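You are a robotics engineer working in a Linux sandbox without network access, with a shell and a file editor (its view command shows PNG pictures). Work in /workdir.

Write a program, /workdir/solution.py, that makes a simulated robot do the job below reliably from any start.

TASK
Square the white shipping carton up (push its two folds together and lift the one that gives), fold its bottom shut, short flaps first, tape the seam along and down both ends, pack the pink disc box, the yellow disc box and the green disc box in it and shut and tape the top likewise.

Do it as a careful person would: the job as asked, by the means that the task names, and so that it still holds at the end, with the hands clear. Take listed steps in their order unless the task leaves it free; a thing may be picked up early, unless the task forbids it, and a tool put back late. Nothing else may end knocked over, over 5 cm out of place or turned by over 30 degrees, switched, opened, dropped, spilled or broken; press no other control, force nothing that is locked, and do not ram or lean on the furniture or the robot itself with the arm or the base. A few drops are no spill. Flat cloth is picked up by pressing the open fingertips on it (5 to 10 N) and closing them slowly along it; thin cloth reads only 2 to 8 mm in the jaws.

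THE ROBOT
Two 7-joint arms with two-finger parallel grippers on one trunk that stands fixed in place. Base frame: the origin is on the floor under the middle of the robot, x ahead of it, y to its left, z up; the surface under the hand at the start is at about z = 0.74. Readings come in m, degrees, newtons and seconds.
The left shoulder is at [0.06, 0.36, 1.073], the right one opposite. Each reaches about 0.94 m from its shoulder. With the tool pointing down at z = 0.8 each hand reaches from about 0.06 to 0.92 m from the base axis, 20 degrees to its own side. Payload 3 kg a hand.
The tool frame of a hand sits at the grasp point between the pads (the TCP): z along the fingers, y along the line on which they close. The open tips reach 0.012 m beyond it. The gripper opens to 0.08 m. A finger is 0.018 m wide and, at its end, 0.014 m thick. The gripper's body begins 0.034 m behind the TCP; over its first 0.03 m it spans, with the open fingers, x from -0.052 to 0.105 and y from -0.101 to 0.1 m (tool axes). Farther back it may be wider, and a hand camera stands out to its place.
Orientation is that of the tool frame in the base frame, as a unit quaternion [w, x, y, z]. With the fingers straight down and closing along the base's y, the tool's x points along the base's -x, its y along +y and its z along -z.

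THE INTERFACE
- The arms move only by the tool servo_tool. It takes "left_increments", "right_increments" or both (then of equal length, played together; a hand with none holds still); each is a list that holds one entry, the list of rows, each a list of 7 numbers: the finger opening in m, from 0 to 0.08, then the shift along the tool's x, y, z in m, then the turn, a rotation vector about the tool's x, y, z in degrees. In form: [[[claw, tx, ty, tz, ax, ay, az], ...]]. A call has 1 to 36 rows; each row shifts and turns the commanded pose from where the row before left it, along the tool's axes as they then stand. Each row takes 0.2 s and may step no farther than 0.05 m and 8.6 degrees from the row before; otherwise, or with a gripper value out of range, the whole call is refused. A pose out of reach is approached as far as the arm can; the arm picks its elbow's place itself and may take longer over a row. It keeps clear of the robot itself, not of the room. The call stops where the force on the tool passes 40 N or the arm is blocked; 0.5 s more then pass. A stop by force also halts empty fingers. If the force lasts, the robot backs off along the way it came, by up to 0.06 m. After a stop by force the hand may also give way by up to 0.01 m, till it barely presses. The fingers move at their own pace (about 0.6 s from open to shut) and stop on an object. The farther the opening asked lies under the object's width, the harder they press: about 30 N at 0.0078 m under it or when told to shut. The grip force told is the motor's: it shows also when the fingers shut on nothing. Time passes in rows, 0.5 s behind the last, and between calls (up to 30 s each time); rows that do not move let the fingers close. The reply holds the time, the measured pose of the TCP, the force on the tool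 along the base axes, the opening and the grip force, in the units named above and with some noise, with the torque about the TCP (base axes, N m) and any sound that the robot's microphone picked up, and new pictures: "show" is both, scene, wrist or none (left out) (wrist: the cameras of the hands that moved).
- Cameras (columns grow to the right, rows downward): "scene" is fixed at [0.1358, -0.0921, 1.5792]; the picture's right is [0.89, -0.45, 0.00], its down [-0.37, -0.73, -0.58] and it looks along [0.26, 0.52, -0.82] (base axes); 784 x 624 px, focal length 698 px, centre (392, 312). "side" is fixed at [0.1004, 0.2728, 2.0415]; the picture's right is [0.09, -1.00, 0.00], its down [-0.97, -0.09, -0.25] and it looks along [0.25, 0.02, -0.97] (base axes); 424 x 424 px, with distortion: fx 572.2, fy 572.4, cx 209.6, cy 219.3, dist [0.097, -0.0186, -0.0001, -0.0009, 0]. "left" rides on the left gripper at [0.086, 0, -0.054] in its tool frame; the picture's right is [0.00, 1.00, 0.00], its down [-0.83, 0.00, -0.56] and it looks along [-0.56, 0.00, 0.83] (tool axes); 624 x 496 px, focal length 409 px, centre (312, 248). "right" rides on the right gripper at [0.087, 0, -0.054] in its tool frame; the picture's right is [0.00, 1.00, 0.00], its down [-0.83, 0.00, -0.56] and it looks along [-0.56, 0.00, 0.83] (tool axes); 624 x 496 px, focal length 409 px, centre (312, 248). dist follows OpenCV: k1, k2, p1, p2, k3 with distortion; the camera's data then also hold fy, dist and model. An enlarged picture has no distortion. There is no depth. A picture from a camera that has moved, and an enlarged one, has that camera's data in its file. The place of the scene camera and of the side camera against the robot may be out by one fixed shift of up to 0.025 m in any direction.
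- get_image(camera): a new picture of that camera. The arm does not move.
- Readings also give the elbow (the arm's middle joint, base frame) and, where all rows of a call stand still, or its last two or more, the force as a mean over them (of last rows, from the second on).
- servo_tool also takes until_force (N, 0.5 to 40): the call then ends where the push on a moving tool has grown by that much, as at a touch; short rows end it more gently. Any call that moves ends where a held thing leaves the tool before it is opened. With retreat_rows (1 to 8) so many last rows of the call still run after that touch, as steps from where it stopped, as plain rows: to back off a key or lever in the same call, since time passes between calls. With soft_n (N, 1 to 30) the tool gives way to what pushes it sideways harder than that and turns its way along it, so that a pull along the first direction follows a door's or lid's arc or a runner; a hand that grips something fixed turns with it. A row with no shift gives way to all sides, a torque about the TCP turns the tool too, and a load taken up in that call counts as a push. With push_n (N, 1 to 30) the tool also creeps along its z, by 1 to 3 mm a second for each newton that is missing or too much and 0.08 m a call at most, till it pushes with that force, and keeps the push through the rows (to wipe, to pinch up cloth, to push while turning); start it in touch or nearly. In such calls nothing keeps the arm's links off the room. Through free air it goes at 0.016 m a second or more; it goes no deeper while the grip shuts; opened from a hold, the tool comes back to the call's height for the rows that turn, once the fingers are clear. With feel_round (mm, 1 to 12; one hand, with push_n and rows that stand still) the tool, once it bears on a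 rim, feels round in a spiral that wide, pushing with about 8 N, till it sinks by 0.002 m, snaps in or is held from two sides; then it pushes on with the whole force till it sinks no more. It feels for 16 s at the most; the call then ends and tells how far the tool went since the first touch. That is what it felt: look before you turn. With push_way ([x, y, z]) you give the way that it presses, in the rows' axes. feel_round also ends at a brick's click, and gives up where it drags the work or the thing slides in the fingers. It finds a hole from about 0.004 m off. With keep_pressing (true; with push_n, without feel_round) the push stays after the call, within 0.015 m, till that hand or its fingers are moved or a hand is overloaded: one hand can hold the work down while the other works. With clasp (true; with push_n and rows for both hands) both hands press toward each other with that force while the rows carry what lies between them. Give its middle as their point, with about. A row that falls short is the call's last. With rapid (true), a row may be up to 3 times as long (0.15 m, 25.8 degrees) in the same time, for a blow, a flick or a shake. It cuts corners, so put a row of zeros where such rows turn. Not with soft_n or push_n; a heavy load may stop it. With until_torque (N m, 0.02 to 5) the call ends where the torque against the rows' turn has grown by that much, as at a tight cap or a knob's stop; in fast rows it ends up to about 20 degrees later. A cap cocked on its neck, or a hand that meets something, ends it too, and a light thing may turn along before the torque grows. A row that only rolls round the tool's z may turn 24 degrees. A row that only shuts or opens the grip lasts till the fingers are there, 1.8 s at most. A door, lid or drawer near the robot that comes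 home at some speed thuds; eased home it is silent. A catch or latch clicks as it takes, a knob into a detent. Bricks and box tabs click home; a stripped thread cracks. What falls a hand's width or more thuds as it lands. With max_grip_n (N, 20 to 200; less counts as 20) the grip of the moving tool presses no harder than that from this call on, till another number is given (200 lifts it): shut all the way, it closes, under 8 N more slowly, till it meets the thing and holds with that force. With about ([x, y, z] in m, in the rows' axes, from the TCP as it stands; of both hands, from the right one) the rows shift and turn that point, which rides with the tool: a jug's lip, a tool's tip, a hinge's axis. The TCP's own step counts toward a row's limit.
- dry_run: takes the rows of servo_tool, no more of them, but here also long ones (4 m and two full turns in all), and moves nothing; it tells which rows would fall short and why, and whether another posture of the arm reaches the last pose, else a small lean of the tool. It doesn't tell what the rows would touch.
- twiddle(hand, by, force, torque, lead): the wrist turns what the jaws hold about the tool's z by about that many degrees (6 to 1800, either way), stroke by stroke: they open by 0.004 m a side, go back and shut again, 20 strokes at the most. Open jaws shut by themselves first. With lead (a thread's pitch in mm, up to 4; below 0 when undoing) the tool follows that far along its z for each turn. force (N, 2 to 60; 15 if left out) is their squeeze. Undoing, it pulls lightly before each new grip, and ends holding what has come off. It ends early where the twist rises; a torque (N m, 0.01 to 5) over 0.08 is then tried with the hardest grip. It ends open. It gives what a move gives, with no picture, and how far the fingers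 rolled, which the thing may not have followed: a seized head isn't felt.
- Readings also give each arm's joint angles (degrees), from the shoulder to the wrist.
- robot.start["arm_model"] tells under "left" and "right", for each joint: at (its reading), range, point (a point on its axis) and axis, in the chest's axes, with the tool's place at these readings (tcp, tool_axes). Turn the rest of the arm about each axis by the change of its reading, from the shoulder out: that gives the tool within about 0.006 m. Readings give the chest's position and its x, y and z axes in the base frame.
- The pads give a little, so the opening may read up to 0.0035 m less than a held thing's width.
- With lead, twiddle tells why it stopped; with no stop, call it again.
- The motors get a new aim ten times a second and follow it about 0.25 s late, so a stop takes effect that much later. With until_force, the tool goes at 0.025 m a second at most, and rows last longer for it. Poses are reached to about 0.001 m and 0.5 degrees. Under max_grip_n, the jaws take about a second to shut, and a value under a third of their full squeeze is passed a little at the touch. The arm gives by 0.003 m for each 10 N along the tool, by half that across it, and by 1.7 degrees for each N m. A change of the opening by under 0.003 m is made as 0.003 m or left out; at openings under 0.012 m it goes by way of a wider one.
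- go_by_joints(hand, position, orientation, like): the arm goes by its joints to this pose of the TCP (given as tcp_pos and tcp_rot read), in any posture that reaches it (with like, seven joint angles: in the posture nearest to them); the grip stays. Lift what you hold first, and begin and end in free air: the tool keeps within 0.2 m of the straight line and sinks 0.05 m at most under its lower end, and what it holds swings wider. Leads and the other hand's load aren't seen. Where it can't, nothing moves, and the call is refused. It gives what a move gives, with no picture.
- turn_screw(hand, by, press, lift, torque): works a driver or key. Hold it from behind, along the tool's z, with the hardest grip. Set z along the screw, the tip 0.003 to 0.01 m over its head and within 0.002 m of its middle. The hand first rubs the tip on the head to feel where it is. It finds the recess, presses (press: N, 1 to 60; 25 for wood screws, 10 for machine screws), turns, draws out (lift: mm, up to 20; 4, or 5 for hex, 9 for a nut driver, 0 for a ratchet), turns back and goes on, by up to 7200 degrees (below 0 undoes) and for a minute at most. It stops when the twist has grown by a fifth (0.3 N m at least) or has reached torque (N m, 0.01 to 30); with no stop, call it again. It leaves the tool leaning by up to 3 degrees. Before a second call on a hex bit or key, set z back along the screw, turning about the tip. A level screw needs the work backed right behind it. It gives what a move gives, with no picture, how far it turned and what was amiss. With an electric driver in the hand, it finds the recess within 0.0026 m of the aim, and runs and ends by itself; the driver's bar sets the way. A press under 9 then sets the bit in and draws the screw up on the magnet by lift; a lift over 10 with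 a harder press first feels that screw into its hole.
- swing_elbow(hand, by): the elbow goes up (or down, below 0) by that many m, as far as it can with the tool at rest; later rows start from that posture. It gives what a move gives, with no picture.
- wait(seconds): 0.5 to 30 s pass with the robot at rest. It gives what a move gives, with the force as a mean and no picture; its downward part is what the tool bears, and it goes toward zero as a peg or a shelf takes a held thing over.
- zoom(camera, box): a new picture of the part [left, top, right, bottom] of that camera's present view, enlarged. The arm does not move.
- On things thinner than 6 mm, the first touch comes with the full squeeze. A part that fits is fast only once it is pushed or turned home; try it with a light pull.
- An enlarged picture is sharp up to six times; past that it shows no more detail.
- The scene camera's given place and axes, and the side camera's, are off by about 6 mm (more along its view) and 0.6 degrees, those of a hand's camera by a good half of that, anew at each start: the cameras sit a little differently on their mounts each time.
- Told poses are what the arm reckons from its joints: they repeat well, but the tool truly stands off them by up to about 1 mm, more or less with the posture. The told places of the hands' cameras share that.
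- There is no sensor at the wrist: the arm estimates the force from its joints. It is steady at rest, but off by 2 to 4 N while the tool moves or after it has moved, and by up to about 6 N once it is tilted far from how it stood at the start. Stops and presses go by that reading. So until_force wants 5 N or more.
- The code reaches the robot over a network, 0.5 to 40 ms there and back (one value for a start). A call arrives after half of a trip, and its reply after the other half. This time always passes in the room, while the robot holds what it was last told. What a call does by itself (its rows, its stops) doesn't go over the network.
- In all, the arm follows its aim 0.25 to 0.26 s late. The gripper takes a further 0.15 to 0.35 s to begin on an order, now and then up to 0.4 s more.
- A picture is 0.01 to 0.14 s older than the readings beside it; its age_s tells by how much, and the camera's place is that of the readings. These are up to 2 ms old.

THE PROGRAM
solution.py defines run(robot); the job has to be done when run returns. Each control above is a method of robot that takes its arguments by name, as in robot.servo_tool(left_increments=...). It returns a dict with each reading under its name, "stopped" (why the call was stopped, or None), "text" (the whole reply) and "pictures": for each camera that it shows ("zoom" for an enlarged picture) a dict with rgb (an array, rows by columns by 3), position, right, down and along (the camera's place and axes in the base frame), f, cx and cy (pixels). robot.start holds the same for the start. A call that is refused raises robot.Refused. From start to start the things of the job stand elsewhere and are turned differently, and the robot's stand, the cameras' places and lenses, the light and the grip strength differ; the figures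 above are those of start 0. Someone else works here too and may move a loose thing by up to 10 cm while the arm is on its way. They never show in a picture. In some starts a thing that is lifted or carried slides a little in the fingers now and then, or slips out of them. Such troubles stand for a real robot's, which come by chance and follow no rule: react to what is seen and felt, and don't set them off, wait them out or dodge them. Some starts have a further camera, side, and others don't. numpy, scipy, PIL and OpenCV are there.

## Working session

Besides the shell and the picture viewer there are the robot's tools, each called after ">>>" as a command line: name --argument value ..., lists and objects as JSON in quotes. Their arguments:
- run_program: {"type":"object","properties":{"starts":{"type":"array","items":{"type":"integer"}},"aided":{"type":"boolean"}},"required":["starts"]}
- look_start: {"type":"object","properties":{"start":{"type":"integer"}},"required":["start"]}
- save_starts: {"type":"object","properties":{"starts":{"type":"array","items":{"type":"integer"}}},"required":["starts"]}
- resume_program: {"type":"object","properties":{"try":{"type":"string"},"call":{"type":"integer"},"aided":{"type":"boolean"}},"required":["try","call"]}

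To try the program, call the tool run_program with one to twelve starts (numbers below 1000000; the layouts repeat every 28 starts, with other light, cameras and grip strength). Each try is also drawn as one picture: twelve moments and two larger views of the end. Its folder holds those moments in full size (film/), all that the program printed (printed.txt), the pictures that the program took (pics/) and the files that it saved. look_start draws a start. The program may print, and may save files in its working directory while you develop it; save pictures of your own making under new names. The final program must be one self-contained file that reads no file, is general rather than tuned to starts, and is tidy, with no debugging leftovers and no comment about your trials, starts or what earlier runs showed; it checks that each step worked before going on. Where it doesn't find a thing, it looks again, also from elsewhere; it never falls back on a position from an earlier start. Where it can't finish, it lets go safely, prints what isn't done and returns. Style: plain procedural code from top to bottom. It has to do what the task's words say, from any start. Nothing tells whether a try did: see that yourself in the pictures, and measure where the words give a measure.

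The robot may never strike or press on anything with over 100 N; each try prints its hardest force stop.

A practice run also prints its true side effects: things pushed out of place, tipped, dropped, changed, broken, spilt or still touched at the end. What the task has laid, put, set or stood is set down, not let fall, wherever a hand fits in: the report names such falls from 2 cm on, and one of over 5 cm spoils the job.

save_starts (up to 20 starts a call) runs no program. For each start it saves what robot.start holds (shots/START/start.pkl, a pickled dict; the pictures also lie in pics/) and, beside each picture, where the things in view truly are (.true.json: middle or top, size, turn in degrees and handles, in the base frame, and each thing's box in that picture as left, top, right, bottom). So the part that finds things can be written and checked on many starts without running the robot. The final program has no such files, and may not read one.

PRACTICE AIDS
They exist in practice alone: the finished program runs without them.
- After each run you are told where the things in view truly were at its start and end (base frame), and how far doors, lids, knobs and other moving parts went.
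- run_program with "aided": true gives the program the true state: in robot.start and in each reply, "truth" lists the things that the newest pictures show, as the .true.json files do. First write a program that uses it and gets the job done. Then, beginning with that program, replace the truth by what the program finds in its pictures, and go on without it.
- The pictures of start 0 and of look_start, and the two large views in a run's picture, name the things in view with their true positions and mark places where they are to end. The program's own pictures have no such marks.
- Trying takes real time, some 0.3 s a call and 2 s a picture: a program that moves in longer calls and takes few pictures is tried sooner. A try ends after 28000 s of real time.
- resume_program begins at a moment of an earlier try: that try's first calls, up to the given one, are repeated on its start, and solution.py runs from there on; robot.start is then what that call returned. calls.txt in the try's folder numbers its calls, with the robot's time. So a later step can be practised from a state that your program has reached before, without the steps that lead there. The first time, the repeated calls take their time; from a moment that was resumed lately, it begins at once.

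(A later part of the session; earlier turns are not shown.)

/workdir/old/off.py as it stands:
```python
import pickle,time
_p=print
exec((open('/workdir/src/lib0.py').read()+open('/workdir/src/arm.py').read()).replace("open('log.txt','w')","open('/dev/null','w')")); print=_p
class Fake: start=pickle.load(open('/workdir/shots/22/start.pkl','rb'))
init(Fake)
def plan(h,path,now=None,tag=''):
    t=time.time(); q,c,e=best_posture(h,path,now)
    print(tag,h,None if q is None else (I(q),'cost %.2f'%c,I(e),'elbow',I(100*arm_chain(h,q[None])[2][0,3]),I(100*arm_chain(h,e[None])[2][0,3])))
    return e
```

```bash
cd /workdir && cat src/paths.py; cat src/dev.py; cat b.sh; sed -n '/pack the green/,$p' runs/123_start139/log.txt | cut -c1-220 | head -70
```

```text
# ---------------------------------------------------------------- the hands' paths, for a carton that lies or stands at a pose

def smooth(keys, steps):
    """The rows of keys, with so many put between them that no column changes by more than its step."""
    keys, rows = np.array(keys, float), []
    for a, b in zip(keys, keys[1:]):
        count = max(1, int(np.ceil((np.abs(b - a) / steps).max())))
        rows += [a + (b - a) * (i + 1) / count for i in range(count)]
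    return [keys[0]] + rows


def site(pose, height=0.0):
    """The point so high over a pose, and the ways ahead and to the left there."""
    return placed(height * Z, pose), heading(pose[2]), heading(pose[2] + 90)


def if_far(allowance):
    """An allowance that is made only where the work is far from the left arm."""
    return allowance * (S['lead'] == 'right')


def rim_height(packed):
    return DEPTH + (0.001 if packed else FLAP)


def fold_poses(flat, angle, lean, squeeze, shift):
    """Both hands on the folds, the sleeve opened by an angle and its lower long wall leaning on the edge that stays down."""
    middle, _, left = site(flat)
    apex = middle + (shift - 0.03) * left
    first = apex + (0.2 * cos(lean) - squeeze / 2) * left + (0.2 * sin(lean) + 0.0047) * Z
    second = apex - (0.14 * cos(angle - lean) - squeeze / 2) * left + (0.14 * sin(angle - lean) + 0.003) * Z
    return (tip_at(first, frame(leaning(-left, max(0, angle - lean - 22)), -left), 0.04, (0.009, 0, 0.0085)),
            tip_at(second, frame(leaning(left, min(0.55 * lean, 30, 20 + (angle - lean) / 2)), -left), 0.04, (-0.009, 0, 0.005)))


def fold_paths(flat, keys, steps=(4, 3, 0.0033, 0.01)):
    return [list(path) for path in zip(*(fold_poses(flat, *key) for key in smooth(keys, steps)))]


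OPENING = [(2, 0, -0.02, 0), (2, 0, 0.017, 0), (6, 0, 0.021, 0), (12, 0, 0.019, 0), (20, 0, 0.016, 0), (45, 25, 0.01, 0),
           (90, 53, 0.004, 0.02), (128, 68, 0.003, 0.04)]
EASING = [OPENING[-1], (105, 72, 0.002, 0.1), (85, 72, 0, 0.12), (75, 70, -0.004, 0.12)]


def standing_path(lying, place, shut, pitch):
    """A hand pinches the lying carton's right long flap, and turns it up about its middle on the way to its place.
    The steeper it points down, the lower it takes the flap, to stay clear of the short flap on top.
    Hanging from that flap, a skewed sleeve sags nearly square."""
    middle, ahead, left = site(lying, LENGTH * cos(lying[3]))
    up = rot(ahead, -lying[3]) @ Z
    pinch = middle - WIDTH * left + np.interp(pitch, (25, 45), (0.062, 0.035)) * up - (DEPTH / 2 + FLAP - 0.018) * ahead
    axes = frame(ahead * cos(pitch) - up * sin(pitch), up)

    def carried(share, height):
        turn = rot(Z, wrap(place[2] - lying[2]) * share) @ rot(left, 90 * share) @ rot(ahead, lying[3] * share)
        centre = middle + (placed(0.75 * WIDTH * sin(lying[3]) * X, place) - middle) * share
        return np.array([*centre[:2], TABLE + height]) + turn @ (pinch - middle), turn @ axes, 0.0

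    def lowest(share):
        return LENGTH * cos(90 * share) + (rim_height(shut) - DEPTH / 2) * sin(90 * share)

    swing = [carried(0, lowest(0) + 0.025)] + [carried(s, lowest(s) + 0.025) for s in np.linspace(0.1, 1, 10)]
    down, off = carried(1, lowest(1)), carried(1, lowest(1) + 0.05)[:2] + (0.04,)
    return [(pinch - 0.05 * ahead, axes, 0.06), (pinch, axes, 0.06)] + swing + [down, off]


def standing_paths(lying, place, shut):
    return [(hand, standing_path(lying, place, shut, pitch)) for hand in HANDS[::-1] for pitch in (25, 35, 45)]


def short_flap_path(pose, packed, end, deepest):
    """Shut fingers behind the short flap at an end. The hand is turned so that its camera misses the long flap."""
    rim, ahead, _ = site(pose, rim_height(packed) - 0.0035)
    inward, path = -end * ahead, []
    aside = SIDE[S['lead']] * np.cross(inward, Z)
    for angle in range(-20, deepest + 1, 5):
        axes = rot(np.cross(inward, Z), 15 + 15 * np.clip(angle / 90, 0, 1)) @ frame(-Z, aside * cos(24) - inward * sin(24))
        flap, behind = sin(angle) * inward + cos(angle) * Z, sin(angle) * Z - cos(angle) * inward
        path.append(tip_at(rim - LENGTH * inward + 0.05 * flap + 0.016 * behind + 0.01 * aside, axes, 0.0, (0, 0, 0.003)))
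    return path


LONG_FLAP_WAY = [(0, 0.0695), (0.0176, 0.0657), (0.0338, 0.0585), (0.0467, 0.0467),
                 (0.051, 0.032), (0.05, 0.018), (0.048, 0.0085)]
SPREAD_FLAP_WAY = [(-0.09, 0.032), (-0.055, 0.032), (-0.035, 0.048), (-0.016, 0.062)]
SPREADING_WAY = [(0.017, 0.052), (0, 0.051), (-0.02, 0.045), (-0.035, 0.031), (-0.045, 0.01), (-0.045, -0.014)]


def long_flap_paths(pose, packed):
    """The lead hand's pose on the short flaps with its way from there, its way over its long flap, and the other hand's."""
    rim, _, left = site(pose, rim_height(packed))
    way, own = (SPREAD_FLAP_WAY if packed else [(-0.03, 0.069)]) + LONG_FLAP_WAY, SIDE[S['lead']] * left
    first, second = ([tip_at(rim + (WIDTH - inward) * out + height * Z, frame(leaning(-out, 45), out), 0.08)
                      for inward, height in way] for out in (-own, own))
    keeping = tip_at(rim + 0.038 * own - 0.006 * Z, frame(-Z, own), 0.08)
    return [keeping, raised(keeping, 0.1), raised(second[0], 0.11 - way[0][1])], second, first


def spreading_paths(pose):
    rim, _, left = site(pose, rim_height(True))
    return [[tip_at(rim + (WIDTH - inward) * out + height * Z, frame(leaning(-out, 15 + if_far(10)), out), 0.0)
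             for inward, height in SPREADING_WAY] for out in (left, -left)]


ROLLER = np.array([0.141, -0.0505, 0.029])
GRIP = np.array([-0.031, -0.0185, 0.032]), frame(leaning(X, -12), -X)
WALL_HEIGHTS = (-0.008, -0.025, -0.04)
DOWN = WALL_HEIGHTS[-1]


def gun_grasp(gun):
    return placed(GRIP[0] - 0.008 * X, gun), rot(Z, gun[2]) @ GRIP[1], 0.046


def gun_peek(name, gun, grasp):
    """The pose near a grasp from which the hand sees most of the gun."""
    up, ahead = (0.15, 0.15) if 'fallen' in name else (0.11, 0.05)
    return moved(grasp, up * Z + ahead * heading(gun[2]))


def turning_path(gun, place, side):
    """The fingers hold the end of the fallen gun's handle like a hinge. They raise it about its roller end till it hangs,
    take it to the place, lean it forward and lay it down on its right face. The hand's camera is on one side or the other."""
    def hinge(pose, face, angle, lean, lift=0.0):
        way, handle = heading(pose[2]), rot(Y, angle) @ (-0.288, -0.018 * face, 0.028)
        return placed(handle + (0.153, 0, lift), pose), frame(leaning(way, lean), side * face * way), 0.0

    up = [hinge(gun, -1, angle, 0) for angle in range(0, 71, 10)] + [hinge(gun, -1, 84, 15, 0.09)]
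    down = [hinge(place, 1, 78, 35, 0.09)] + [hinge(place, 1, angle, 0.45 * angle) for angle in range(78, -1, -13)]
    return [up[0][:2] + (0.046,)] + up[1:] + down


def roll_grasp(name, gun, tilt, lean):
    """Jaws across the top of the roll, with the gun tilted so far toward standing on an edge."""
    up = unit(ON_EDGE[name])
    ahead = unit(X - up * up[0])
    point, axes = HUB - 0.0245 * Z + 0.04 * up - 0.012 * ahead, frame(ahead * sin(lean) - up * cos(lean), -ahead)
    return placed(on_edge(point, name, tilt), gun), rot(Z, gun[2]) @ rot(np.cross(up, Z), tilt) @ axes, 0.0


def gun_press(name, gun, askew, lean, off):
    """Open fingertips on the gun's side plate or astride the boss of its hub, over the roll's middle or so far off it."""
    way = heading(gun[2] + askew)
    point, opening = (np.array([0.033, 0, 0.057]), 0.026) if 'fallen' in name else (HUB + 0.003 * Z, 0.044)
    return tip_at(placed(point, gun) - off * way, frame(leaning(way, lean), way), opening, TIP - 0.009 * np.sign(lean) * X)


def rolling(top, ahead, way, height, lean):
    """The hand pose that has the roller's axle so far toward the seam's near end and so high, the gun leaning that way."""
    right = np.cross(ahead, Z)
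    axes = rot(right, lean) @ np.column_stack([-Z, ahead, right])
    return top - way * ahead + height * Z + axes @ (GRIP[0] - ROLLER), axes @ GRIP[1], 0.0


def taping_path(pose, packed):
    """The right hand's way in outline, in step with holding_path."""
    top, ahead, _ = site(pose, rim_height(packed) + 0.0015)
    keys = [(-0.13, DOWN, 5), (-0.1, 0.01, 5)] + [(0, 0.01, -18)] * 6
    keys += [(0.1, 0.01, 36), (0.12, -0.01, 76), (0.115, DOWN, 76), (0.115, DOWN, 30)]
    return [rolling(top, ahead, *key) for key in keys]


def holding_path(pose, packed):
    """The left hand presses astride the seam at its near end, and later, out of the gun's way, beside the tape."""
    top, ahead, left = site(pose, rim_height(packed) - 0.0025)
    near = tip_at(top - 0.075 * ahead + if_far(20) * 0.00015 * Z, frame(leaning(ahead, if_far(20)), -ahead), 0.045)
    beside = top + 0.03 * ahead + 0.052 * left - 0.002 * packed * Z
    side = tip_at(beside, frame(leaning(-left, 40), left), 0.05, (0.009, 0, 0.012))
    return [near, raised(near, 0.06), (near[0] + 0.08 * Z + 0.17 * left + 0.02 * ahead, near[1], 0.05),
            (side[0] + 0.08 * Z + 0.08 * left,) + side[1:], raised(side, 0.02), side]


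def clasp_poses(pose, place, tilt, lift, press, steep):
    """Both hands with the edge of a pad on a long wall, as only the pads grip card; their other fingers are over the shut end.
    The carton is tilted toward its far end by so many degrees, and as far on its way to the place.
    While it is upright, the wrists are so steeply above and behind the pads."""
    at = np.array(pose[:3]) + np.r_[np.subtract(place[:2], pose[:2]), wrap(place[2] - pose[2])] * tilt / 90
    middle, ahead, left = site(at, (DEPTH / 2 + FLAP) * cos(tilt) + (LENGTH + 0.0015) * sin(tilt) + lift)
    point, wrist = (rot(left, tilt) @ v for v in (0.022 * Z - 0.015 * ahead, sin(steep) * Z - cos(steep) * ahead))
    poses = []
    for inward in (-left, left):
        R = frame(inward * cos(33) - wrist * sin(33), np.cross(wrist, left))
        pad = 0, -0.04 * np.sign(R[:, 1] @ wrist), 0.012
        poses.append(tip_at(middle + point + (press - WIDTH - 0.0015) * inward, R, 0.08, pad))
    return poses


def lying_place(place):
    return np.r_[placed(if_far(0.025 * Y - 0.015 * X), place)[:2], place[2] + if_far(18)]


def clasping_paths(pose, steep):
    return [[moved(beside, 0.1 * Z + 0.05 * heading(pose[2])), beside] for beside in clasp_poses(pose, pose, 0, 0, -0.025, steep)]


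def tipping_paths(pose, place, press, steep=50):
    keys = [(tilt, 0.006) for tilt in range(0, 91, 10)] + [(90, -0.001)]
    return [list(path) for path in zip(*(clasp_poses(pose, place, *key, press, steep) for key in keys))]


def tipping_outline(pose, place, steep=50):
    return [first + path[::3] for first, path in zip(clasping_paths(pose, steep), tipping_paths(pose, place, 0, steep))]


SLOTS = [(0.036, 0.027), (0.036, -0.027), (-0.036, 0.027), (-0.036, -0.027)]
BOX_GRIP = 2 * BOX[2] - 0.005
PEEK = 0.06


def slot_pose(pose, slot):
    """The hand holds a box, a little off its middle, on the carton's floor, with its camera inside the flaps."""
    return placed(np.array([*slot, 0.0062 + BOX_GRIP]), pose), frame(-Z, -np.sign(slot[0]) * heading(pose[2])), 0.0


def box_grasp(box, askew=0, off=0.012, lean=0):
    way = heading(box[2] + askew)
    return placed(np.array([off, 0, BOX_GRIP]), box), frame(leaning(way, lean), way), 0.08 if askew else 0.056


def top_press(box, askew, lean):
    """Open fingertips on top of a lying box."""
    way = heading(box[2] + askew)
    return tip_at(placed(2 * LYING_BOX[2] * Z, box), frame(leaning(way, lean), way), 0.036, TIP - 0.009 * (lean > 0) * X)


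def edge_grasp(box):
    """The hand leans back over an edge of a lying box, and takes it across its whole width."""
    return placed(np.array([-0.023, 0, 0.021]), box), frame(leaning(heading(box[2]), 45), heading(box[2])), 0.08


def righting_path(box, place):
    """That edge is turned to the top on the way to the place."""
    grasp, middle = edge_grasp(box), placed(LYING_BOX[2] * Z, box)

    def carried(share, height):
        turn = rot(Z, share * (place[2] - box[2])) @ rot(heading(box[2] + 90), 90 * share)
        return placed(height * Z, box + share * (place - box)) + turn @ (grasp[0] - middle), turn @ grasp[1], 0.0

    return [grasp] + [carried(share, 0.13) for share in np.linspace(0, 1, 6)] + [carried(1, BOX[2])]


import pickle, time, builtins
_LOG = open('log.txt', 'w')
def print(*a):
    t = ' '.join(str(x) for x in a)
    if t.startswith(('Trouble', 'It has not', 'Cannot', 'The hands stay')): t = 'SNAG ' + t
    if t.startswith('Not done'): t = 'FAILED ' + t[10:].split(';')[0]
    if t.startswith('The carton is packed'): t = 'DONE t=%.0f' % S['reply']['time_s']
    _LOG.write(t + '\n'); _LOG.flush()
def I(v): return ','.join('%d' % round(x) for x in v)
KNOWN = ('time_s', 'left_', 'right_', 'chest', 'left joints allow', 'right joints allow', 'stops so far', 'hardest press', 'force stops')
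def trace(hands, rows):
    r = S['reply']; S['calls'] = S.get('calls', 0) + 1
    if 'wall' in S:
        gap = (S['wall'][1] - arm_balls('left', joints('left')[None])[0] @ S['wall'][0] - BALL_RADII)[LINKS:WRIST].min()
        if 'left' in hands and (gap < 0.025 or S.get('qlog')): print('     ?? t=%.1f wall gap %d q=%s p=%s' % (r['time_s'], gap * 1e3, I(joints('left')), I(measured('left')[0] * 1e3)))
    for h in hands:
        if h in S.get('before', {}) and not r['stopped'] and not S.get('offline'):
            q, (p, R) = S['before'][h][0][None], S['before'][h][1]
            for row in rows[h + '_increments'][0]:
                p, R = p + R @ row[1:4], R @ Rotation.from_rotvec(row[4:], degrees=True).as_matrix()
                q = arm_solve(h, q, p, R, 2)[0]
            if np.abs(q[0] - joints(h)).max() > 15: print('     ?? t=%.1f %s drift from %s to %s not %s' % (r['time_s'], h, I(S['before'][h][0]), I(joints(h)), I(q[0])))
    for l in r['text'].split('\n'):
        if l and not l.startswith(KNOWN) and not (l.startswith('heard') and 'rip' in l) and 'as much as was asked' not in l: print('     !! t=%.1f' % r['time_s'], l[:130])
def trace_plan(hand, rank, byj, track):
    off = np.abs(track[0] - joints(hand)).max()
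    if S.get('plans', 1) and (rank > 1.5 or off > 10 or S.get('plans') == 2 and rank > 0.6): print('   reach', hand, 'rank %.1f' % rank, 'J' if byj else 's', I(track[0]), '->', I(track[-1]), '| now ' + I(joints(hand)) if off > 10 else '')
def note(tag, *hands, q=False):
    r = S['reply']; s = '[%s] t=%.1f' % (tag, r['time_s'])
    for h in hands:
        s += ' | %s p=%s e=%s F=%s' % (h[0].upper(), I(measured(h)[0] * 1000), I((measured(h)[0] - S[h][0]) * 1000), I(force(h)))
        if S[h][2] < 0.005: s += ' g=%.1f' % (jaws(h) * 1000)
        if q: s += ' q=%s' % I(joints(h))
    print(s)
def save(name, pic):
    cv2.imwrite(name + '.png', pic['rgb'][:, :, ::-1]); pickle.dump(pic, open(name + '.pkl', 'wb'))
def truth(r):
    T = {}
    for t in r.get('truth') or []:
        n = t['name'].replace('white shipping carton', 'C').strip()
        if n == 'disc box': T.setdefault('boxes', []).append(t)
        else: T[n] = t
    return T
def brief(T):
    s = ''
    for k, t in T.items():
        if k != 'boxes' and 'now' in t and abs(t['now']) > 1.5 and k not in ('C back wall',) and not (k == 'C left wall' and 'C right wall' in T): s += ' %s=%.0f' % (''.join(w[0] for w in k.split()[1:]), t['now'])
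    for k in S.get('watch', ('C',)):
        for t in (T.get(k, []) if k == 'boxes' else [T[k]] if k in T else []):
            s += ' | %s %s yaw %d tilt %s' % (k[:3], I(np.array(t.get('centre', t.get('top'))) * 1000), t.get('yaw'), t.get('tilt'))
    return s
def snap(tag='', cam='side', keep=True):
    r = S['robot'].get_image(camera=cam); T = truth(r); S['n'] = S.get('n', 0) + 1
    if keep: save('s%02d_%s' % (S['n'], tag), r['pictures'][cam])
    print('   <%s>' % tag + brief(T))
    return T
def zoomP(cam, P, half, tag):
    c = S.setdefault('cams', {}).get(cam) or S['robot'].get_image(camera=cam)['pictures'][cam]; S['cams'][cam] = c
    d = np.array(P) - c['position']; u = c['cx'] + c['f'] * (d @ c['right']) / (d @ c['along']); v = c['cy'] + c['f'] * (d @ c['down']) / (d @ c['along'])
    r = S['robot'].zoom(camera=cam, box=[max(0, int(u - half)), max(0, int(v - half)), int(u + half), int(v + half)]); S['n'] = S.get('n', 0) + 1
    save('s%02d_%s' % (S['n'], tag), r['pictures']['zoom'])
def resume(robot, start=22):
    s0 = pickle.load(open('/workdir/shots/%d/start.pkl' % start, 'rb'))
    for k in ('arm_model', 'chest position'): robot.start.setdefault(k, s0[k])
    begin(robot)
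    for h in HANDS:
        if robot.start[h + '_finger_force'] > 10: S[h] = S[h][:2] + (0.0,)
def true_pose(name, T, guess):
    if name in BOXES and T.get('boxes'):
        b = min(T['boxes'], key=lambda b: np.linalg.norm(np.array(b['centre'][:2]) - guess[:2])); return np.r_[b['centre'][:2], b['yaw']]
    if 'tape gun' in name and 'red tape gun' in T: return np.r_[T['red tape gun']['centre'][:2], T['red tape gun']['yaw']]
    if name == 'flat carton' and 'C' in T: c = T['C']; return np.r_[(np.array(c['centre']) + 0.07 * heading(c['yaw']))[:2], c['yaw'] + 90]
    if name.split()[-1] in ('carton', 'sleeve') and 'C' in T and 'C back wall' in T:
        a, b = np.array(T['C']['centre']), np.array(T['C back wall']['centre']); return np.r_[(a + b)[:2] / 2, T['C']['yaw'] if abs(a[2] - b[2]) < .01 and T['C'].get('tilt', 0) % 180 < 45 or 1 else 0]
def judge(name, pose, share, tag='see'):
    T = S.get('T', {}); t = true_pose(name, T, pose); K = np.r_[1e3, 1e3, np.ones(len(pose) - 2)]
    if not S.get('mute'): print('  %s %s %s q%.2f' % (tag, ''.join(w[:4] for w in name.split()), I(pose * K), share), '' if t is None else 'err ' + I(np.r_[(pose[:2] - t[:2]) * 1e3, wrap(pose[2] - t[2], 90)]))
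class Spy:
    """keeps the truth and pictures of the newest looks"""
    def __init__(s, robot): s.r = robot; s.last = None
    def __getattr__(s, k):
        f = getattr(s.r, k)
        if k in ('start', 'Refused'): return f
        def g(**a):
            if k == 'servo_tool': S['before'] = {h: (joints(h), measured(h)) for h in HANDS}
            r = f(**a); S['ncalls'] = S.get('ncalls', 0) + 1
            if k == 'get_image':
                if s.last != k: S['T'] = {}; S['g'] = S.get('g', 0) + 1; S['pics'] = {}
                t = truth(r); t['boxes'] = S['T'].get('boxes', []) + t.get('boxes', []); S['T'].update(t); S['pics'].update(r['pictures'])
                if not S.get('offline'): pickle.dump((S['pics'], S['T'], {k: S.get(k) for k in KEEP}), open('g%02d.pkl' % S['g'], 'wb'))
            s.last = k
            return r
        return g
KEEP = ('at', 'mounts', 'casts', 'inward', 'corner', 'wall', 'work', 'form', 'held', 'lead')
def mark(words):
    k = S['k'] = S['k'] + 1
    if k > LAST: return False
    print('== %d %s t=%.0f call=%d g=%d cpu=%.0f' % (k, words, S['reply']['time_s'], S.get('ncalls', 0), S.get('g', 0), time.process_time()))
    if not S.get('offline'): pickle.dump({n: v for n, v in S.items() if n not in ('robot', 'reply', 'pics', 'gaps', 'cams', 'views')}, open('state%02d.pkl' % k, 'wb'))
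    return True
def trouble():
    if 'log' in S: print(S.pop('log'))
    snap('snag', 'scene'); note('snag', 'left', 'right', q=True)
def gun_check():
    if not S.get('guncheck'): return
    t = truth(S['robot'].get_image(camera='right')).get('red tape gun')
    if t: print('   gun: tcp in gun axes', np.round((measured('right')[0] - t['centre']) @ rot(Z, t['yaw']) * 1e3 + (0, 0, 29), 1), 'tilt', t['tilt'], 'yaw off', round(wrap(azimuth(-S['right'][1][:, 0]) - t['yaw']), 1), 'grip', S['reply']['right_finger_force'], 'told', np.round((S['right'][0] - placed(0 * Z, S['at']['tape gun'])) @ rot(Z, S['at']['tape gun'][2]) * 1e3, 1))
S['guncheck'] = 1
def gun_now():
    t = [truth(S['robot'].get_image(camera=c)).get('red tape gun') for c in ('left', 'right')]; t = t[0] or t[1]
    print('     gun', t and (I(np.array(t['centre']) * 1e3), t['yaw'], t['tilt'], I((np.array(t['handles'][0]) - measured('right')[0]) * 1e3)), 'p', I(measured('right')[0] * 1e3), 'F', I(force('right')), 'g%.1f' % (jaws('right') * 1e3))
#!/bin/bash
# b.sh [folder step] [last]: builds solution.py, for a fresh or a resumed run
if [ -n "$2" ]; then echo "RESUME=('$1',$2); LAST=${3:-99}" > src/_r.py; grep "^== $2 " runs/$1/log.txt; else echo "RESUME=None; LAST=${1:-99}" > src/_r.py; fi
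./mk.sh src/see.py src/paths.py src/room.py src/find.py src/job.py src/_r.py src/x1.py
== 13 pack the green box t=722 call=307 g=38 cpu=81
  see gree 488,531,68 q0.70 
  again gree 489,531,69 q0.90 
  again gree 488,532,69 q0.87 
SNAG Trouble while trying to pack the green box: a move was stopped: stopped (left hand): the held thing left the tool; the commanded pose is now the measured one.
   <snag>
[snag] t=745.2 | L p=510,413,1094 e=0,0,0 F=-1,-1,0 g=0.0 q=-5,-17,-2,134,-1,63,-7 | R p=297,-170,1281 e=1,-1,-1 F=-2,-1,-1 q=-8,-57,22,131,27,96,-45
  see stancart 492,112,1,-3,1,1,-61,-57 q0.62 
     truth 
     inside [0.0, 0.0]
     inside [0.0]
SNAG It has not worked to pack the green box.
  see fallgree 452,338,70 q0.71 
SNAG Trouble while trying to pack the green box: the left arm has no posture for the next move.
   <snag>
[snag] t=766.1 | L p=383,482,1098 e=1,-1,0 F=-3,-1,1 q=-13,-34,-7,146,-4,74,8 | R p=296,-168,1282 e=0,0,0 F=-3,1,-2 q=-8,-57,22,131,27,96,-44
  see stancart 494,113,1,-3,2,0,-60,-58 q0.63 
     truth 
     inside [0.0, 0.0]
     inside [0.0]
SNAG It has not worked to pack the green box.
  see fallgree 451,338,71 q0.69 
SNAG Trouble while trying to pack the green box: the left arm has no posture for the next move.
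   <snag>
[snag] t=792.4 | L p=334,339,1098 e=-1,1,0 F=-3,-1,0 q=4,-49,0,156,1,79,4 | R p=296,-169,1283 e=0,-1,1 F=-4,0,-2 q=-8,-58,22,131,27,96,-44
  see stancart 493,111,1,-3,2,0,-60,-57 q0.59 
     truth 
     inside [0.0, 0.0]
     inside [0.0]
SNAG It has not worked to pack the green box.
  see fallgree 449,338,71 q0.68 
SNAG Trouble while trying to pack the green box: the left arm has no posture for the next move.
   <snag>
[snag] t=817.1 | L p=334,339,1097 e=0,0,-1 F=-2,-3,0 q=8,-49,-4,155,-2,79,7 | R p=296,-167,1282 e=0,1,0 F=1,-3,-2 q=-7,-57,22,131,27,96,-44
  see stancart 493,112,1,-3,2,0,-60,-58 q0.63 
     truth 
     inside [0.0, 0.0]
     inside [0.0]
SNAG It has not worked to pack the green box.
  see fallgree 450,339,71 q0.68 
SNAG Trouble while trying to pack the green box: the left arm has no posture for the next move.
   <snag>
[snag] t=841.4 | L p=332,339,1098 e=-1,0,0 F=-1,-3,0 q=0,-49,3,156,3,80,1 | R p=296,-169,1282 e=0,0,0 F=-1,2,-1 q=-7,-57,22,131,26,95,-44
  see stancart 494,112,1,-3,2,0,-60,-58 q0.62 
     truth 
     inside [0.0, 0.0]
     inside [0.0]
SNAG It has not worked to pack the green box.
FAILED pack the green box
```

```bash
cd /workdir && ls runs/123_start139 | head -80 | tr '\n' ' '; cat sim.py; cat src/x1.py; grep -n "table" runs/123_start139/log.txt | head; ls runs/122_start144 runs/122_start139; cat runs/122_start144/printed.txt runs/122_start139/printed.txt runs/122_start148/printed.txt | cut -c1-250
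```

```text
calls.txt film film.png g01.pkl g02.pkl g03.pkl g04.pkl g05.pkl g06.pkl g07.pkl g08.pkl g09.pkl g10.pkl g11.pkl g12.pkl g13.pkl g14.pkl g15.pkl g16.pkl g17.pkl g18.pkl g19.pkl g20.pkl g21.pkl g22.pkl g23.pkl g24.pkl g25.pkl g26.pkl g27.pkl g28.pkl g29.pkl g30.pkl g31.pkl g32.pkl g33.pkl g34.pkl g35.pkl g36.pkl g37.pkl g38.pkl g39.pkl g40.pkl g41.pkl g42.pkl g43.pkl g44.pkl g45.pkl g46.pkl g47.pkl g48.pkl g49.pkl g50.pkl g51.pkl g52.pkl g53.pkl g54.pkl g55.pkl g56.pkl log.txt pics printed.txt s01_snag.pkl s01_snag.png s02_snag.pkl s02_snag.png s03_snag.pkl s03_snag.png s04_snag.pkl s04_snag.png s05_snag.pkl s05_snag.png s06_snag.pkl s06_snag.png solution.py state00.pkl state01.pkl state02.pkl state03.pkl state04.pkl """Offline kinematic run of the whole job: python3 sim.py [-v] [-s seed] layouts"""
import sys,os,time,pickle,traceback
args=sys.argv[1:]; VERB='-v' in args; args=[a for a in args if a!='-v']; SEED=0; LASTK=99
if '-s' in args: i=args.index('-s'); SEED=int(args[i+1]); del args[i:i+2]
if '-l' in args: i=args.index('-l'); LASTK=int(args[i+1]); del args[i:i+2]
sys.argv=sys.argv[:1]
from t5 import *
import geo; G=geo.g
def sim(s):
    S.clear(); S['offline']=1; f=fresh(s); S.update(pickle.load(open('v/layouts.pkl','rb'))[s]); S['plans']=0; out=[]; rng=np.random.default_rng(s+100*SEED); t0=time.time(); A=S['at']
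    if SEED:
        for n in COLOURS+('tape gun','flat carton'):
            sg=(.006,.006,3) if SEED<10 else (.025,.025,40) if n in COLOURS else (.02,.02,8); h=BULK[n][0][1] if n!='tape gun' else (.153,.055)
            for _ in range(200):
                p=A[n]+rng.normal(0,1,3)*sg; P0=placed(outline(h[0],h[1],.01),p)
                if room(P0,other_things(n))>(.02 if SEED>=10 else .005) and (n not in COLOURS or ((P0-S['corner'])@S['inward']).min()>.02 and room(P0,['wall'])>.04): A[n]=p; break
    st=dict(k=0,bad={},n=0)
    def P(*a):
        t=' '.join(str(x) for x in a)
        if VERB or any(w in t for w in ('SNAG','work ','flat ','shift','stand ')) and 'not done' not in t: out.append('[%d]'%st['k']+t.replace('Trouble while trying to ','')[:1700 if 'TRACK' in t else 170])
    def flag(kind,v,worse=min):
        k=(st['k'],kind); st['bad'][k]=worse(st['bad'].get(k,v),v)
    def watch(f):
        B={h:arm_balls(h,f.q[h][None])[0] for h in HANDS}
        g=np.linalg.norm(B['left'][:,None]-B['right'],axis=2)-BALL_RADII[:,None]-BALL_RADII; g[HAND:,HAND:]=1
        if g.min()<.008: flag('arms',int(g.min()*1e3))
        if os.environ.get('QK')==str(st['k']) and np.abs(f.q['left']-st.get('ql',0)).max()>6: st['ql']=f.q['left']; out.append('Q '+I(f.q['left'])+' p '+I(f.pose('left')[0]*1e3))
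        for h in HANDS:
            w=(S['wall'][1]-B[h]@S['wall'][0]-BALL_RADII)[LINKS:].min()
            if w<.004: flag('wall',int(w*1e3))
            lo,hi=np.array(S['arms'][h]['range']).T; m=np.minimum(f.q[h]-lo,hi-f.q[h])
            if m.min()<1: flag(h[0]+'lim%d'%(m.argmin()+1),int(m.min()))
            HP=hand_points(f.pose(h)+(f.w[h],))
            if h=='right' and st['k'] in (6,16) and 'right' in S['held']:
                p,R=f.pose(h); GP=p+GUN_BODY@R.T; c=carton(); loc=(GP-placed(0*Z,c))@rot(Z,c[2]); side=loc[:,1].mean()
                if side<-.05 and p[2]>.85:
                    top=.172 if st['k']==6 else .102; d=np.max(np.abs(loc-(0,0,0))-(LENGTH,WIDTH,top),1).min()
                    if d<.02: flag('gun_carton',int(d*1e3))
                    if loc[:,2].min()<.04: flag('gun_table',int(loc[:,2].min()*1e3))
                    b=arm_balls(h,f.q[h][None])[0]; low=(b[:,2]-BALL_RADII)[LINKS:HAND].min()-TABLE
                    if low<.12: flag('armlow',int(low*1e3))
                d=cKDTree(hand_points(f.pose('left')+(f.w['left'],))).query(np.vstack([GP,HP]))[0].min()
                if d<.022: flag('gun_left%d'%(np.round(((p+R@GRIP[1].T@(ROLLER-GRIP[0])-placed(0*Z,c))@rot(Z,c[2]))[0]*20)*50),int(d*1e3))
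                d=np.linalg.norm(to_shoulder('right',p-.25*R[:,2]))
                if d<.31: flag('cramp',int(d*1e3))
                d=room(GP,[n for n in A if n in BOXES or n=='leaflet'])
                if d<.015: flag('gun_other',int(d*1e3))
            for n in A:
                if n==st.get('handled') or n not in BULK or 'carton' in n or 'sleeve' in n or n=='wall' or n=='tape gun' and st['k'] in (6,16) and h=='right' or n in COLOURS and st['k']==11+COLOURS.index(n): continue
                d=gap_to(HP,n,A[n])
                if d<.004: flag(h[0]+'hit_'+n[:4],int(d*1e3))
            if h in f.cmd:
                e=np.linalg.norm(f.pose(h)[0]-f.cmd[h][0])
                if e>.003 and f.cmd[h][0][2]<1.06 or e>.045: flag(h[0]+'miss',int(e*1e3),max)
    f.watch=watch
    def tp(hand,rank,byj,track):
        if rank>3: flag(hand[0]+'rank',round(float(rank),1),max)
        if os.environ.get('QK')==str(st['k']) and hand=='left': P('   TRACK',' | '.join(I(q) for q in track))
        if VERB: P('   reach',hand,'%.1f'%rank,'J' if byj else 's',I(track[0]),'->',I(track[-1]))
    def find(*guesses,sights=None):
        next(iter(sights or [0]),None); name,pose=guesses[0]; pose=np.array(pose,float)
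        if len(guesses)>1 and name not in BOXES:
            pose[:3]+=rng.normal(0,1,3)*(.003,.003,1)
            if name=='standing sleeve' and st['k']==4: pose[2]+=3
            if st['k']==14 and 1: pose[:2]-=.012*heading(pose[2])[:2]
            if st['k']==15: pose[:2]-=.01*heading(pose[2]+90)[:2]
            if name=='flat carton': pose[2]=guesses[0][1][2]+rng.normal(0,1.5)
        A[name]=pose; return name,[0]
    def force(h):
        st['n']+=h=='left'; return heading(S['work'][2]+90)*st['n']*6*(h=='left')
    def roll(top,ahead,*keys):
        G['work'](right=[rolling(top,ahead,*k) for k in keys],step=0.01,turn=6); w,h,l=keys[-1]
        r=['rip']*int(abs(w)<.1115 and h<.0125)+['snap']*int(w>0 and h<-.03 and l<=28); S['heard']+=r; return r
    def is_packed(c): G['park'](*HANDS); del A[c]; return True
    def fit_flaps(v,sh,pose,fl): return pose
    def set_jaws(h,o,*a): G['work'](**{h:S[h][:2]+(o,)}); return o
    G.update(print=P,trace=lambda *h:None,trace_plan=tp,find=find,look=lambda *h:[0],seen_again=lambda n,*h:A[n],grip=lambda h,*a:set_jaws(h,0.),
             force=force,roll=roll,fit_flaps=fit_flaps,refine=lambda v,s,p,r:p,shows_tape=lambda *a:True,brief=lambda T:'',trouble=lambda:None,gun_check=lambda:None,gun_now=lambda:None)
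    G.setdefault('plan0',G['plan']); PL=[]; G.setdefault('slide0',G['slide_box']); G.setdefault('drag0',G['drag_flat_carton'])
    def slide_spy(n,k):
        st['handled']=n; r=G['slide0'](n,k); st['handled']=None
        if not r: P('shift  NO',n)
        return r
    def drag_spy(goal,gain):
        for n in COLOURS+('leaflet','tape gun'):
            d=room(np.vstack(spread_over(placed(outline(.12,.17,.01),np.zeros(3)),np.array(smooth(drag_route(carton(),goal),(.01,.01,4))))),[n])
            if d<.003: flag('route_'+n[:4],int(d*1e3))
        return G['drag0'](goal,gain)
    G.update(slide_box=slide_spy,drag_flat_carton=drag_spy)
    def plan_spy(*a): PL.append(a); return G['plan0'](*a)
    G['plan']=plan_spy
    def explain(hand,path,standing,working=None):
        now=joints(hand)[None]; Q=postures(hand,path[0]); other=standing if working is None else working
        P('PLAN',hand,'now',I(now[0]),'to',I(path[0][0]*1e3),'n=%d'%len(Q),'paired' if working is not None else '','servo way %.1f'%follow(hand,now,[S[hand],path[0]],standing)[0][0])
        if len(Q):
            c,tr=follow(hand,Q,path,other); k=c.argmin(); mid=now+(Q[k]-now)*np.linspace(.1,.9,7)[:,None]
            P('  cost %.1f jway %s'%(c[k],I(posture_cost(hand,mid,standing[0]))),'along',I([posture_cost(hand,q[None],other[min(i,len(other)-1)],len(other)>1)[0] for i,q in enumerate(tr[k])]))
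            geo.print=P; cs=[posture_cost(hand,q[None],other[min(i,len(other)-1)],len(other)>1)[0] for i,q in enumerate(tr[k])]; i=int(np.argmax(cs)); why(hand,tr[k][i:i+1],other[min(i,len(other)-1):]); why(hand,mid[posture_cost(hand,mid,standing[0]).argmax()][None],standing)
    S.update(T={},slots=SLOTS,form='flat carton',work=np.r_[placed(np.array([0.2,-0.43,0]),A['wall'])[:2],A['wall'][2]])
    res='ok'; S['lead']=HANDS[int(S['work'][1] < -0.1)]
    try:
        G['park'](*HANDS)
        for k,step in enumerate(G['STEPS']):
            if k==0 or k>LASTK: continue
            if os.environ.get('ONLY') and k>1 and k not in (6,16):
                if k in (3,9): A.pop(S['form']); S['form']=standing_form(k==9); A[S['form']]=opened(S['work'],0,80,50)
                if k in (11,12,13): del A[COLOURS[k-11]]
                continue
            st['k']=k; step=list(step)
            if step[2] is G['is_packed']: step[2]=is_packed
            st['failed']=0
            try: step[1](*step[3:]); ok=step[2] is None or step[2](*step[3:])
            except Snag as e:
                P('SNAG',e); ok=False
                if VERB:
                    for a in PL[-3:]: explain(*a)
            if not ok: res='FAIL %d'%k; break
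    except Exception: res='CRASH '+traceback.format_exc()
    bad=' '.join('%d:%s=%s'%(k,n,v) for (k,n),v in st['bad'].items())
    if VERB: return '\n'.join(['%2d %s'%(s,res)]+out+[bad])
    short=' '.join(' '.join(o.split()[1:4]) if 'SNAG' not in o else o for o in out).replace('work','W').replace('flat','F').replace('shift ','').replace('stand ','').replace('right ','R').replace('left ','L')
    return '%2d %s %.0fs | %s | %s'%(s,res,time.time()-t0,short,bad)
if __name__=='__main__':
    L=[int(a) for a in args] or [k for k in range(28) if k not in (8,25)]
    with Pool(2) as Pl:
        for r in Pl.imap(sim,L,1): print(r,flush=True)


def RESUMING(robot, to_do):
    S['k'] = -1
    if RESUME:
        folder, first = RESUME
        S.update(pickle.load(open('/workdir/runs/%s/state%02d.pkl' % (folder, first), 'rb'))); take_reply(robot.start)
        for h in HANDS:
            if np.linalg.norm(measured(h)[0] - S[h][0]) > 0.005: sync(h)
        del to_do[:first]; S['k'] = first - 1
    S['robot'] = Spy(robot)
def CRASHED():
    import traceback; print('SNAG', traceback.format_exc())
_begin = begin
def begin(robot):
    if RESUME:
        s0 = pickle.load(open('/workdir/shots/0/start.pkl', 'rb'))
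        for k in ('arm_model', 'chest position'): robot.start.setdefault(k, s0[k])
    _begin(robot)
1:== 0 look the table over t=0 call=0 g=0 cpu=0
2:   table 272,587,0
runs/122_start139:
calls.txt
film
film.png
pics
printed.txt
solution.py

runs/122_start144:
calls.txt
film
film.png
pics
printed.txt
solution.py
Trouble while trying to pack the yellow box: a move was stopped: stopped in row 5 (left hand): the held thing left the tool; the commanded pose is now the measured one.
It has not worked to pack the yellow box.
Trouble while trying to pack the yellow box: a move was stopped: stopped in row 8 (left hand): the held thing left the tool; the commanded pose is now the measured one.
It has not worked to pack the yellow box.
Trouble while trying to pack the yellow box: a move was stopped: stopped in row 3 (left hand): the force on the tool passed its limit at 40 N (the readings are from after the stop); the commanded pose is now the measured one.
It has not worked to pack the yellow box.
Trouble while trying to pack the yellow box: a move was stopped: stopped in row 3 (left hand): the force on the tool passed its limit at 40 N (the readings are from after the stop); the commanded pose is now the measured one.
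It has not worked to pack the yellow box.
Trouble while trying to pack the yellow box: a move was stopped: stopped in row 6 (left hand): the force on the tool passed its limit at 40 N (the readings are from after the stop); the commanded pose is now the measured one.
It has not worked to pack the yellow box.
Not done: pack the yellow box; pack the green box; fold the short top flaps; fold the long top flaps; tape the top; put the tape gun back.
Cannot go on: the right arm has no posture for the next move.
The hands stay where they are: the right hand does not reach its place.
Not done: pack the yellow box; pack the green box; fold the short top flaps; fold the long top flaps; tape the top; put the tape gun back.
Trouble while trying to square the carton up: the arms have no postures for the next move.
It has not worked to square the carton up.
Trouble while trying to square the carton up: the arms have no postures for the next move.
It has not worked to square the carton up.
Trouble while trying to square the carton up: the arms have no postures for the next move.
It has not worked to square the carton up.
Trouble while trying to square the carton up: the arms have no postures for the next move.
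It has not worked to square the carton up.
Trouble while trying to square the carton up: the arms have no postures for the next move.
It has not worked to square the carton up.
Not done: square the carton up; stand it bottom up; fold the short bottom flaps; fold the long bottom flaps; tape the bottom; put the tape gun back; lay the carton down; stand it upright; spread the long top flaps; pack the pink box; pack the yellow 
```

View /workdir/runs/123_start139/s03_snag.png

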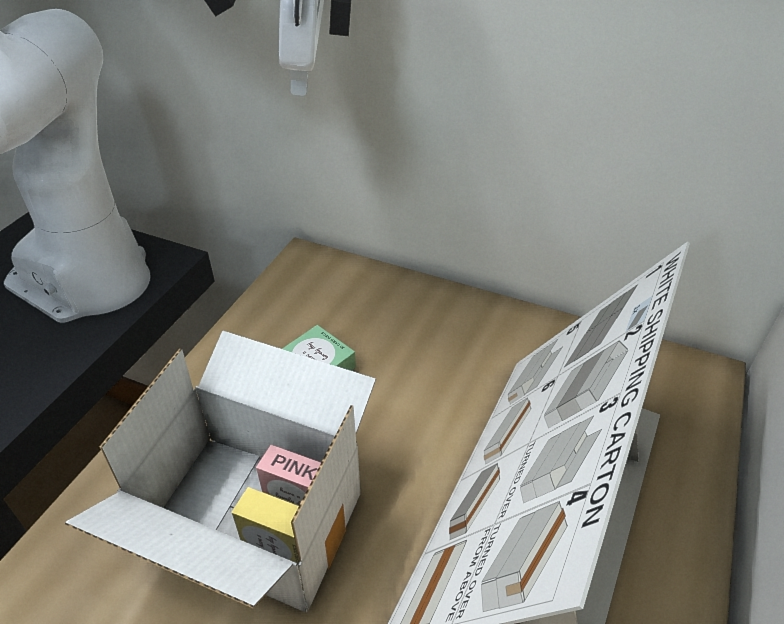

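```bash
cd /workdir && cat t5.py; cat geo.py | head -60; ls runs/122_start144/pics | tail -12; tail -25 runs/122_start144/calls.txt | cut -c1-200
```

```text
import os; os.environ['OMP_NUM_THREADS']='1'; os.environ['OPENBLAS_NUM_THREADS']='1'
os.system('./b.sh')
from geo import *
from lay import things
import pickle,time,sys
from multiprocessing import Pool
def setup(s):
    f=fresh(s); st=f.start; S['casts']={}; S['mounts']=np.zeros((2,6))
    V=[prepare(c,st['pictures'][c]) for c in ('scene','left','right')]
    tb=find_table(V); yaw=tb[2]; near=tb[:2]@heading(yaw)[:2]; left=tb[:2]@heading(yaw+90)[:2]; S['inward']=heading(yaw); S['corner']=near*heading(yaw)+left*heading(yaw+90)+TABLE*Z; S['wall']=(heading(yaw+90),left+.012)
    T,B=things(s); A=S['at']={c:np.r_[b['centre'][:2],b['yaw']] for c,b in zip(COLOURS,B)}; A['wall']=np.r_[S['corner'][:2],yaw]
    sh,sp=SHAPES['leaflet'],SPOTS['leaflet']; A['leaflet']=best_fit(V[1:],sh,search(V,sp,table_places(.013,.3,.65),yaw+np.arange(-25,26,5)))
    if s<12:
        pics,_=pickle.load(open('runs/053_start%d/g01_survey.pkl'%s,'rb')); A['leaflet']=spot('leaflet',None,[prepare(c,pics[c]) for c in HANDS])[0]
    if s==19: A['leaflet']=np.array([.8,.2,0])
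    g=T.get('red tape gun'); sh,sp=SHAPES['tape gun'],SPOTS['tape gun']
    A['tape gun']=np.r_[g['centre'][:2],g['yaw']] if g else best_fit(V[1:],sh,search(V,sp,table_places(.013),yaw+np.arange(-40,41,5)))
    c=T['white shipping carton']; A['flat carton']=np.r_[(np.array(c['centre'])+0.07*heading(c['yaw']))[:2],c['yaw']+90]
    S['lane']=S['wall'][1]-placed(0*Z,A['tape gun'])@S['wall'][0]
    return f
def job(s):
    setup(s); t=time.time(); A=S['at']; K=[1e3,1e3,1]; o='%2d'%s
    try:
        w=choose_work_place(); o+=' | work %s %s %.0fs'%(I(w*K),S['dbg'],time.time()-t); t=time.time()
        p=choose_flat_place(A['flat carton'],w); o+=' | flat %s>%s %s %.0fs'%(I(A['flat carton']*K),I(p*K),S['dbg'],time.time()-t)
        return o,dict(A,work=w,target=p)
    except Snag as e: return o+' none',dict(A)
if __name__=='__main__':
    L=[int(a) for a in sys.argv[1:]] or range(28)
    R=[]
    with Pool(2) as P:
        for r in P.imap(job,L,1): R.append(r); print(r[0],flush=True)
    pickle.dump({s:r[1] for s,r in zip(L,R)},open('v/places.pkl','wb'))
import numpy as np, itertools
from off import load
g,_=load(quiet=True); globals().update({k:v for k,v in g.items() if k not in ('print',)})
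def box(x,y,z,R=np.eye(3),t=np.zeros(3),name=''):
    lo,hi=np.array([x,y,z]).T; return (t+R@((lo+hi)/2),R,(hi-lo)/2,name)
def hand(pose,fingers=True):
    p,R,o=pose
    b=[((-.021,.021),(-.102,.102),(-.064,-.034),'body'),((-.03,.03),(-.1,.1),(-.1,-.064),'body2'),((-.052,-.02),(-.022,.022),(-.08,-.045),'block'),
       ((.075,.111),(-.019,.019),(-.085,-.05),'cam'),((.03,.09),(-.008,.008),(-.115,-.075),'stalk'),((-.045,.045),(-.045,.045),(-.29,-.1),'link')]
    if fingers: b+=[((-.009,.009),(o/2,o/2+.014),(-.034,.012),'f1'),((-.009,.009),(-o/2-.014,-o/2),(-.034,.012),'f2')]
    return [box(x,y,z,R,p,n) for x,y,z,n in b]
U=np.array([v for v in itertools.product(np.linspace(-1,1,11),repeat=3) if sum(abs(np.array(v))==1)>=2])
def pts(b): return b[0]+(U*b[2])@b[1].T
def sd(P,b):
    q=np.abs((P-b[0])@b[1])-b[2]; return np.linalg.norm(np.maximum(q,0),axis=1)+np.minimum(q.max(1),0)
def sat(a,b):
    ax=np.vstack([a[1].T,b[1].T,np.cross(a[1].T[:,None],b[1].T[None]).reshape(-1,3)]); n=np.linalg.norm(ax,axis=1); ax=ax[n>1e-6]/n[n>1e-6,None]
    return (np.abs(ax@(a[0]-b[0]))-np.abs(ax@a[1])@a[2]-np.abs(ax@b[1])@b[2]).max()
def gap(A,B): return min((round(sat(a,b)*1000,1),a[3],b[3]) for a in A for b in B)
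def flap(rim,inward,half,width,angle,drop=0,name='flap'):
    d=sin(angle)*inward+cos(angle)*Z; side=np.cross(Z,inward); R=np.column_stack([d,side,np.cross(d,side)])
    return box((0,.07),(-width,width),(-.0015,.0015),R,rim-half*inward-drop*Z,name)
def walls(rim,ahead,h=0.1):
    R=np.column_stack([ahead,np.cross(Z,ahead),Z])
    return [box((-.103,.103),(s*.0715-.0015,s*.0715+.0015),(-h,0),R,rim,'long') for s in (1,-1)]+[box((s*.1015-.0015,s*.1015+.0015),(-.073,.073),(-h,-.0035),R,rim,'short') for s in (1,-1)]
from off import Fake
NB='col s1 s2 sh up el el f3 f2 b13 b6 b0 wr t245 t2 t15 hb hb hb cam tip'.split()
def fresh(start=22):
    f=Fake(g,start); begin(f); S['plans']=0; return f
def why(hand,track,other=None):
    low,high=np.array(S['arms'][hand]['range']).T; low[3]=25
    for k,q in enumerate(track):
        a=arm_balls(hand,q[None])[0]; m=np.minimum(q-low,high-q); w=S['wall'][1]-a@S['wall'][0]-BALL_RADII
        s='  %s %-30s lim q%d %2d wall %s %d low %d'%(hand[0],I(q),m.argmin()+1,m.min(),NB[w.argmin()],w.min()*1000,((a[:,2]-BALL_RADII)[:13].min()-TABLE)*1000)
        if other is not None:
            b=other[min(k,len(other)-1)]; G=np.linalg.norm(a[:,None]-b[None],axis=2)-BALL_RADII[:,None]-BALL_RADII; G[13:,13:]=1
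            i,j=np.unravel_index(G.argmin(),G.shape); s+=' gap %s-%s %d'%(NB[i],NB[j],G.min()*1000)
        print(s)
def best_pair(left,right,show=True):
    found=[]
    for way in plan('left',left,other_arm('left')+[0,-5,0])[:5]:
        found+=[(way[0]+s[0],way,s) for s in plan('right',right,arm_balls('left',way[1]))[:1]]
    if not found: return 99
    c,l,r=min(found,key=lambda e:e[0])
    if show: print('ranks %.1f %.1f'%(l[0],r[0])); why('left',l[1]); why('right',r[1],arm_balls('left',l[1]))
    return c
385_left.json
385_left.png
388_left.json
388_left.png
392_left.json
392_left.png
404_left.json
404_left.png
405_right.json
405_right.png
408_left.json
408_left.png
352 848.2 s servo_tool
353 848.2 s get_image
354 851.0 s servo_tool
355 852.1 s servo_tool
356 853.6 s servo_tool
357 855.2 s servo_tool
358 856.8 s wait
359 858.5 s servo_tool
360 860.2 s servo_tool
361 864.5 s servo_tool
362 865.3 s servo_tool
363 866.9 s servo_tool
364 868.8 s servo_tool
365 868.9 s get_image
366 868.9 s get_image
367 871.7 s servo_tool
368 873.9 s servo_tool
369 873.9 s get_image
370 875.5 s wait
371 877.2 s servo_tool
372 878.9 s servo_tool
373 879.6 s servo_tool
374 880.4 s servo_tool
375 881.9 s servo_tool
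376 884.1 s servo_tool
```

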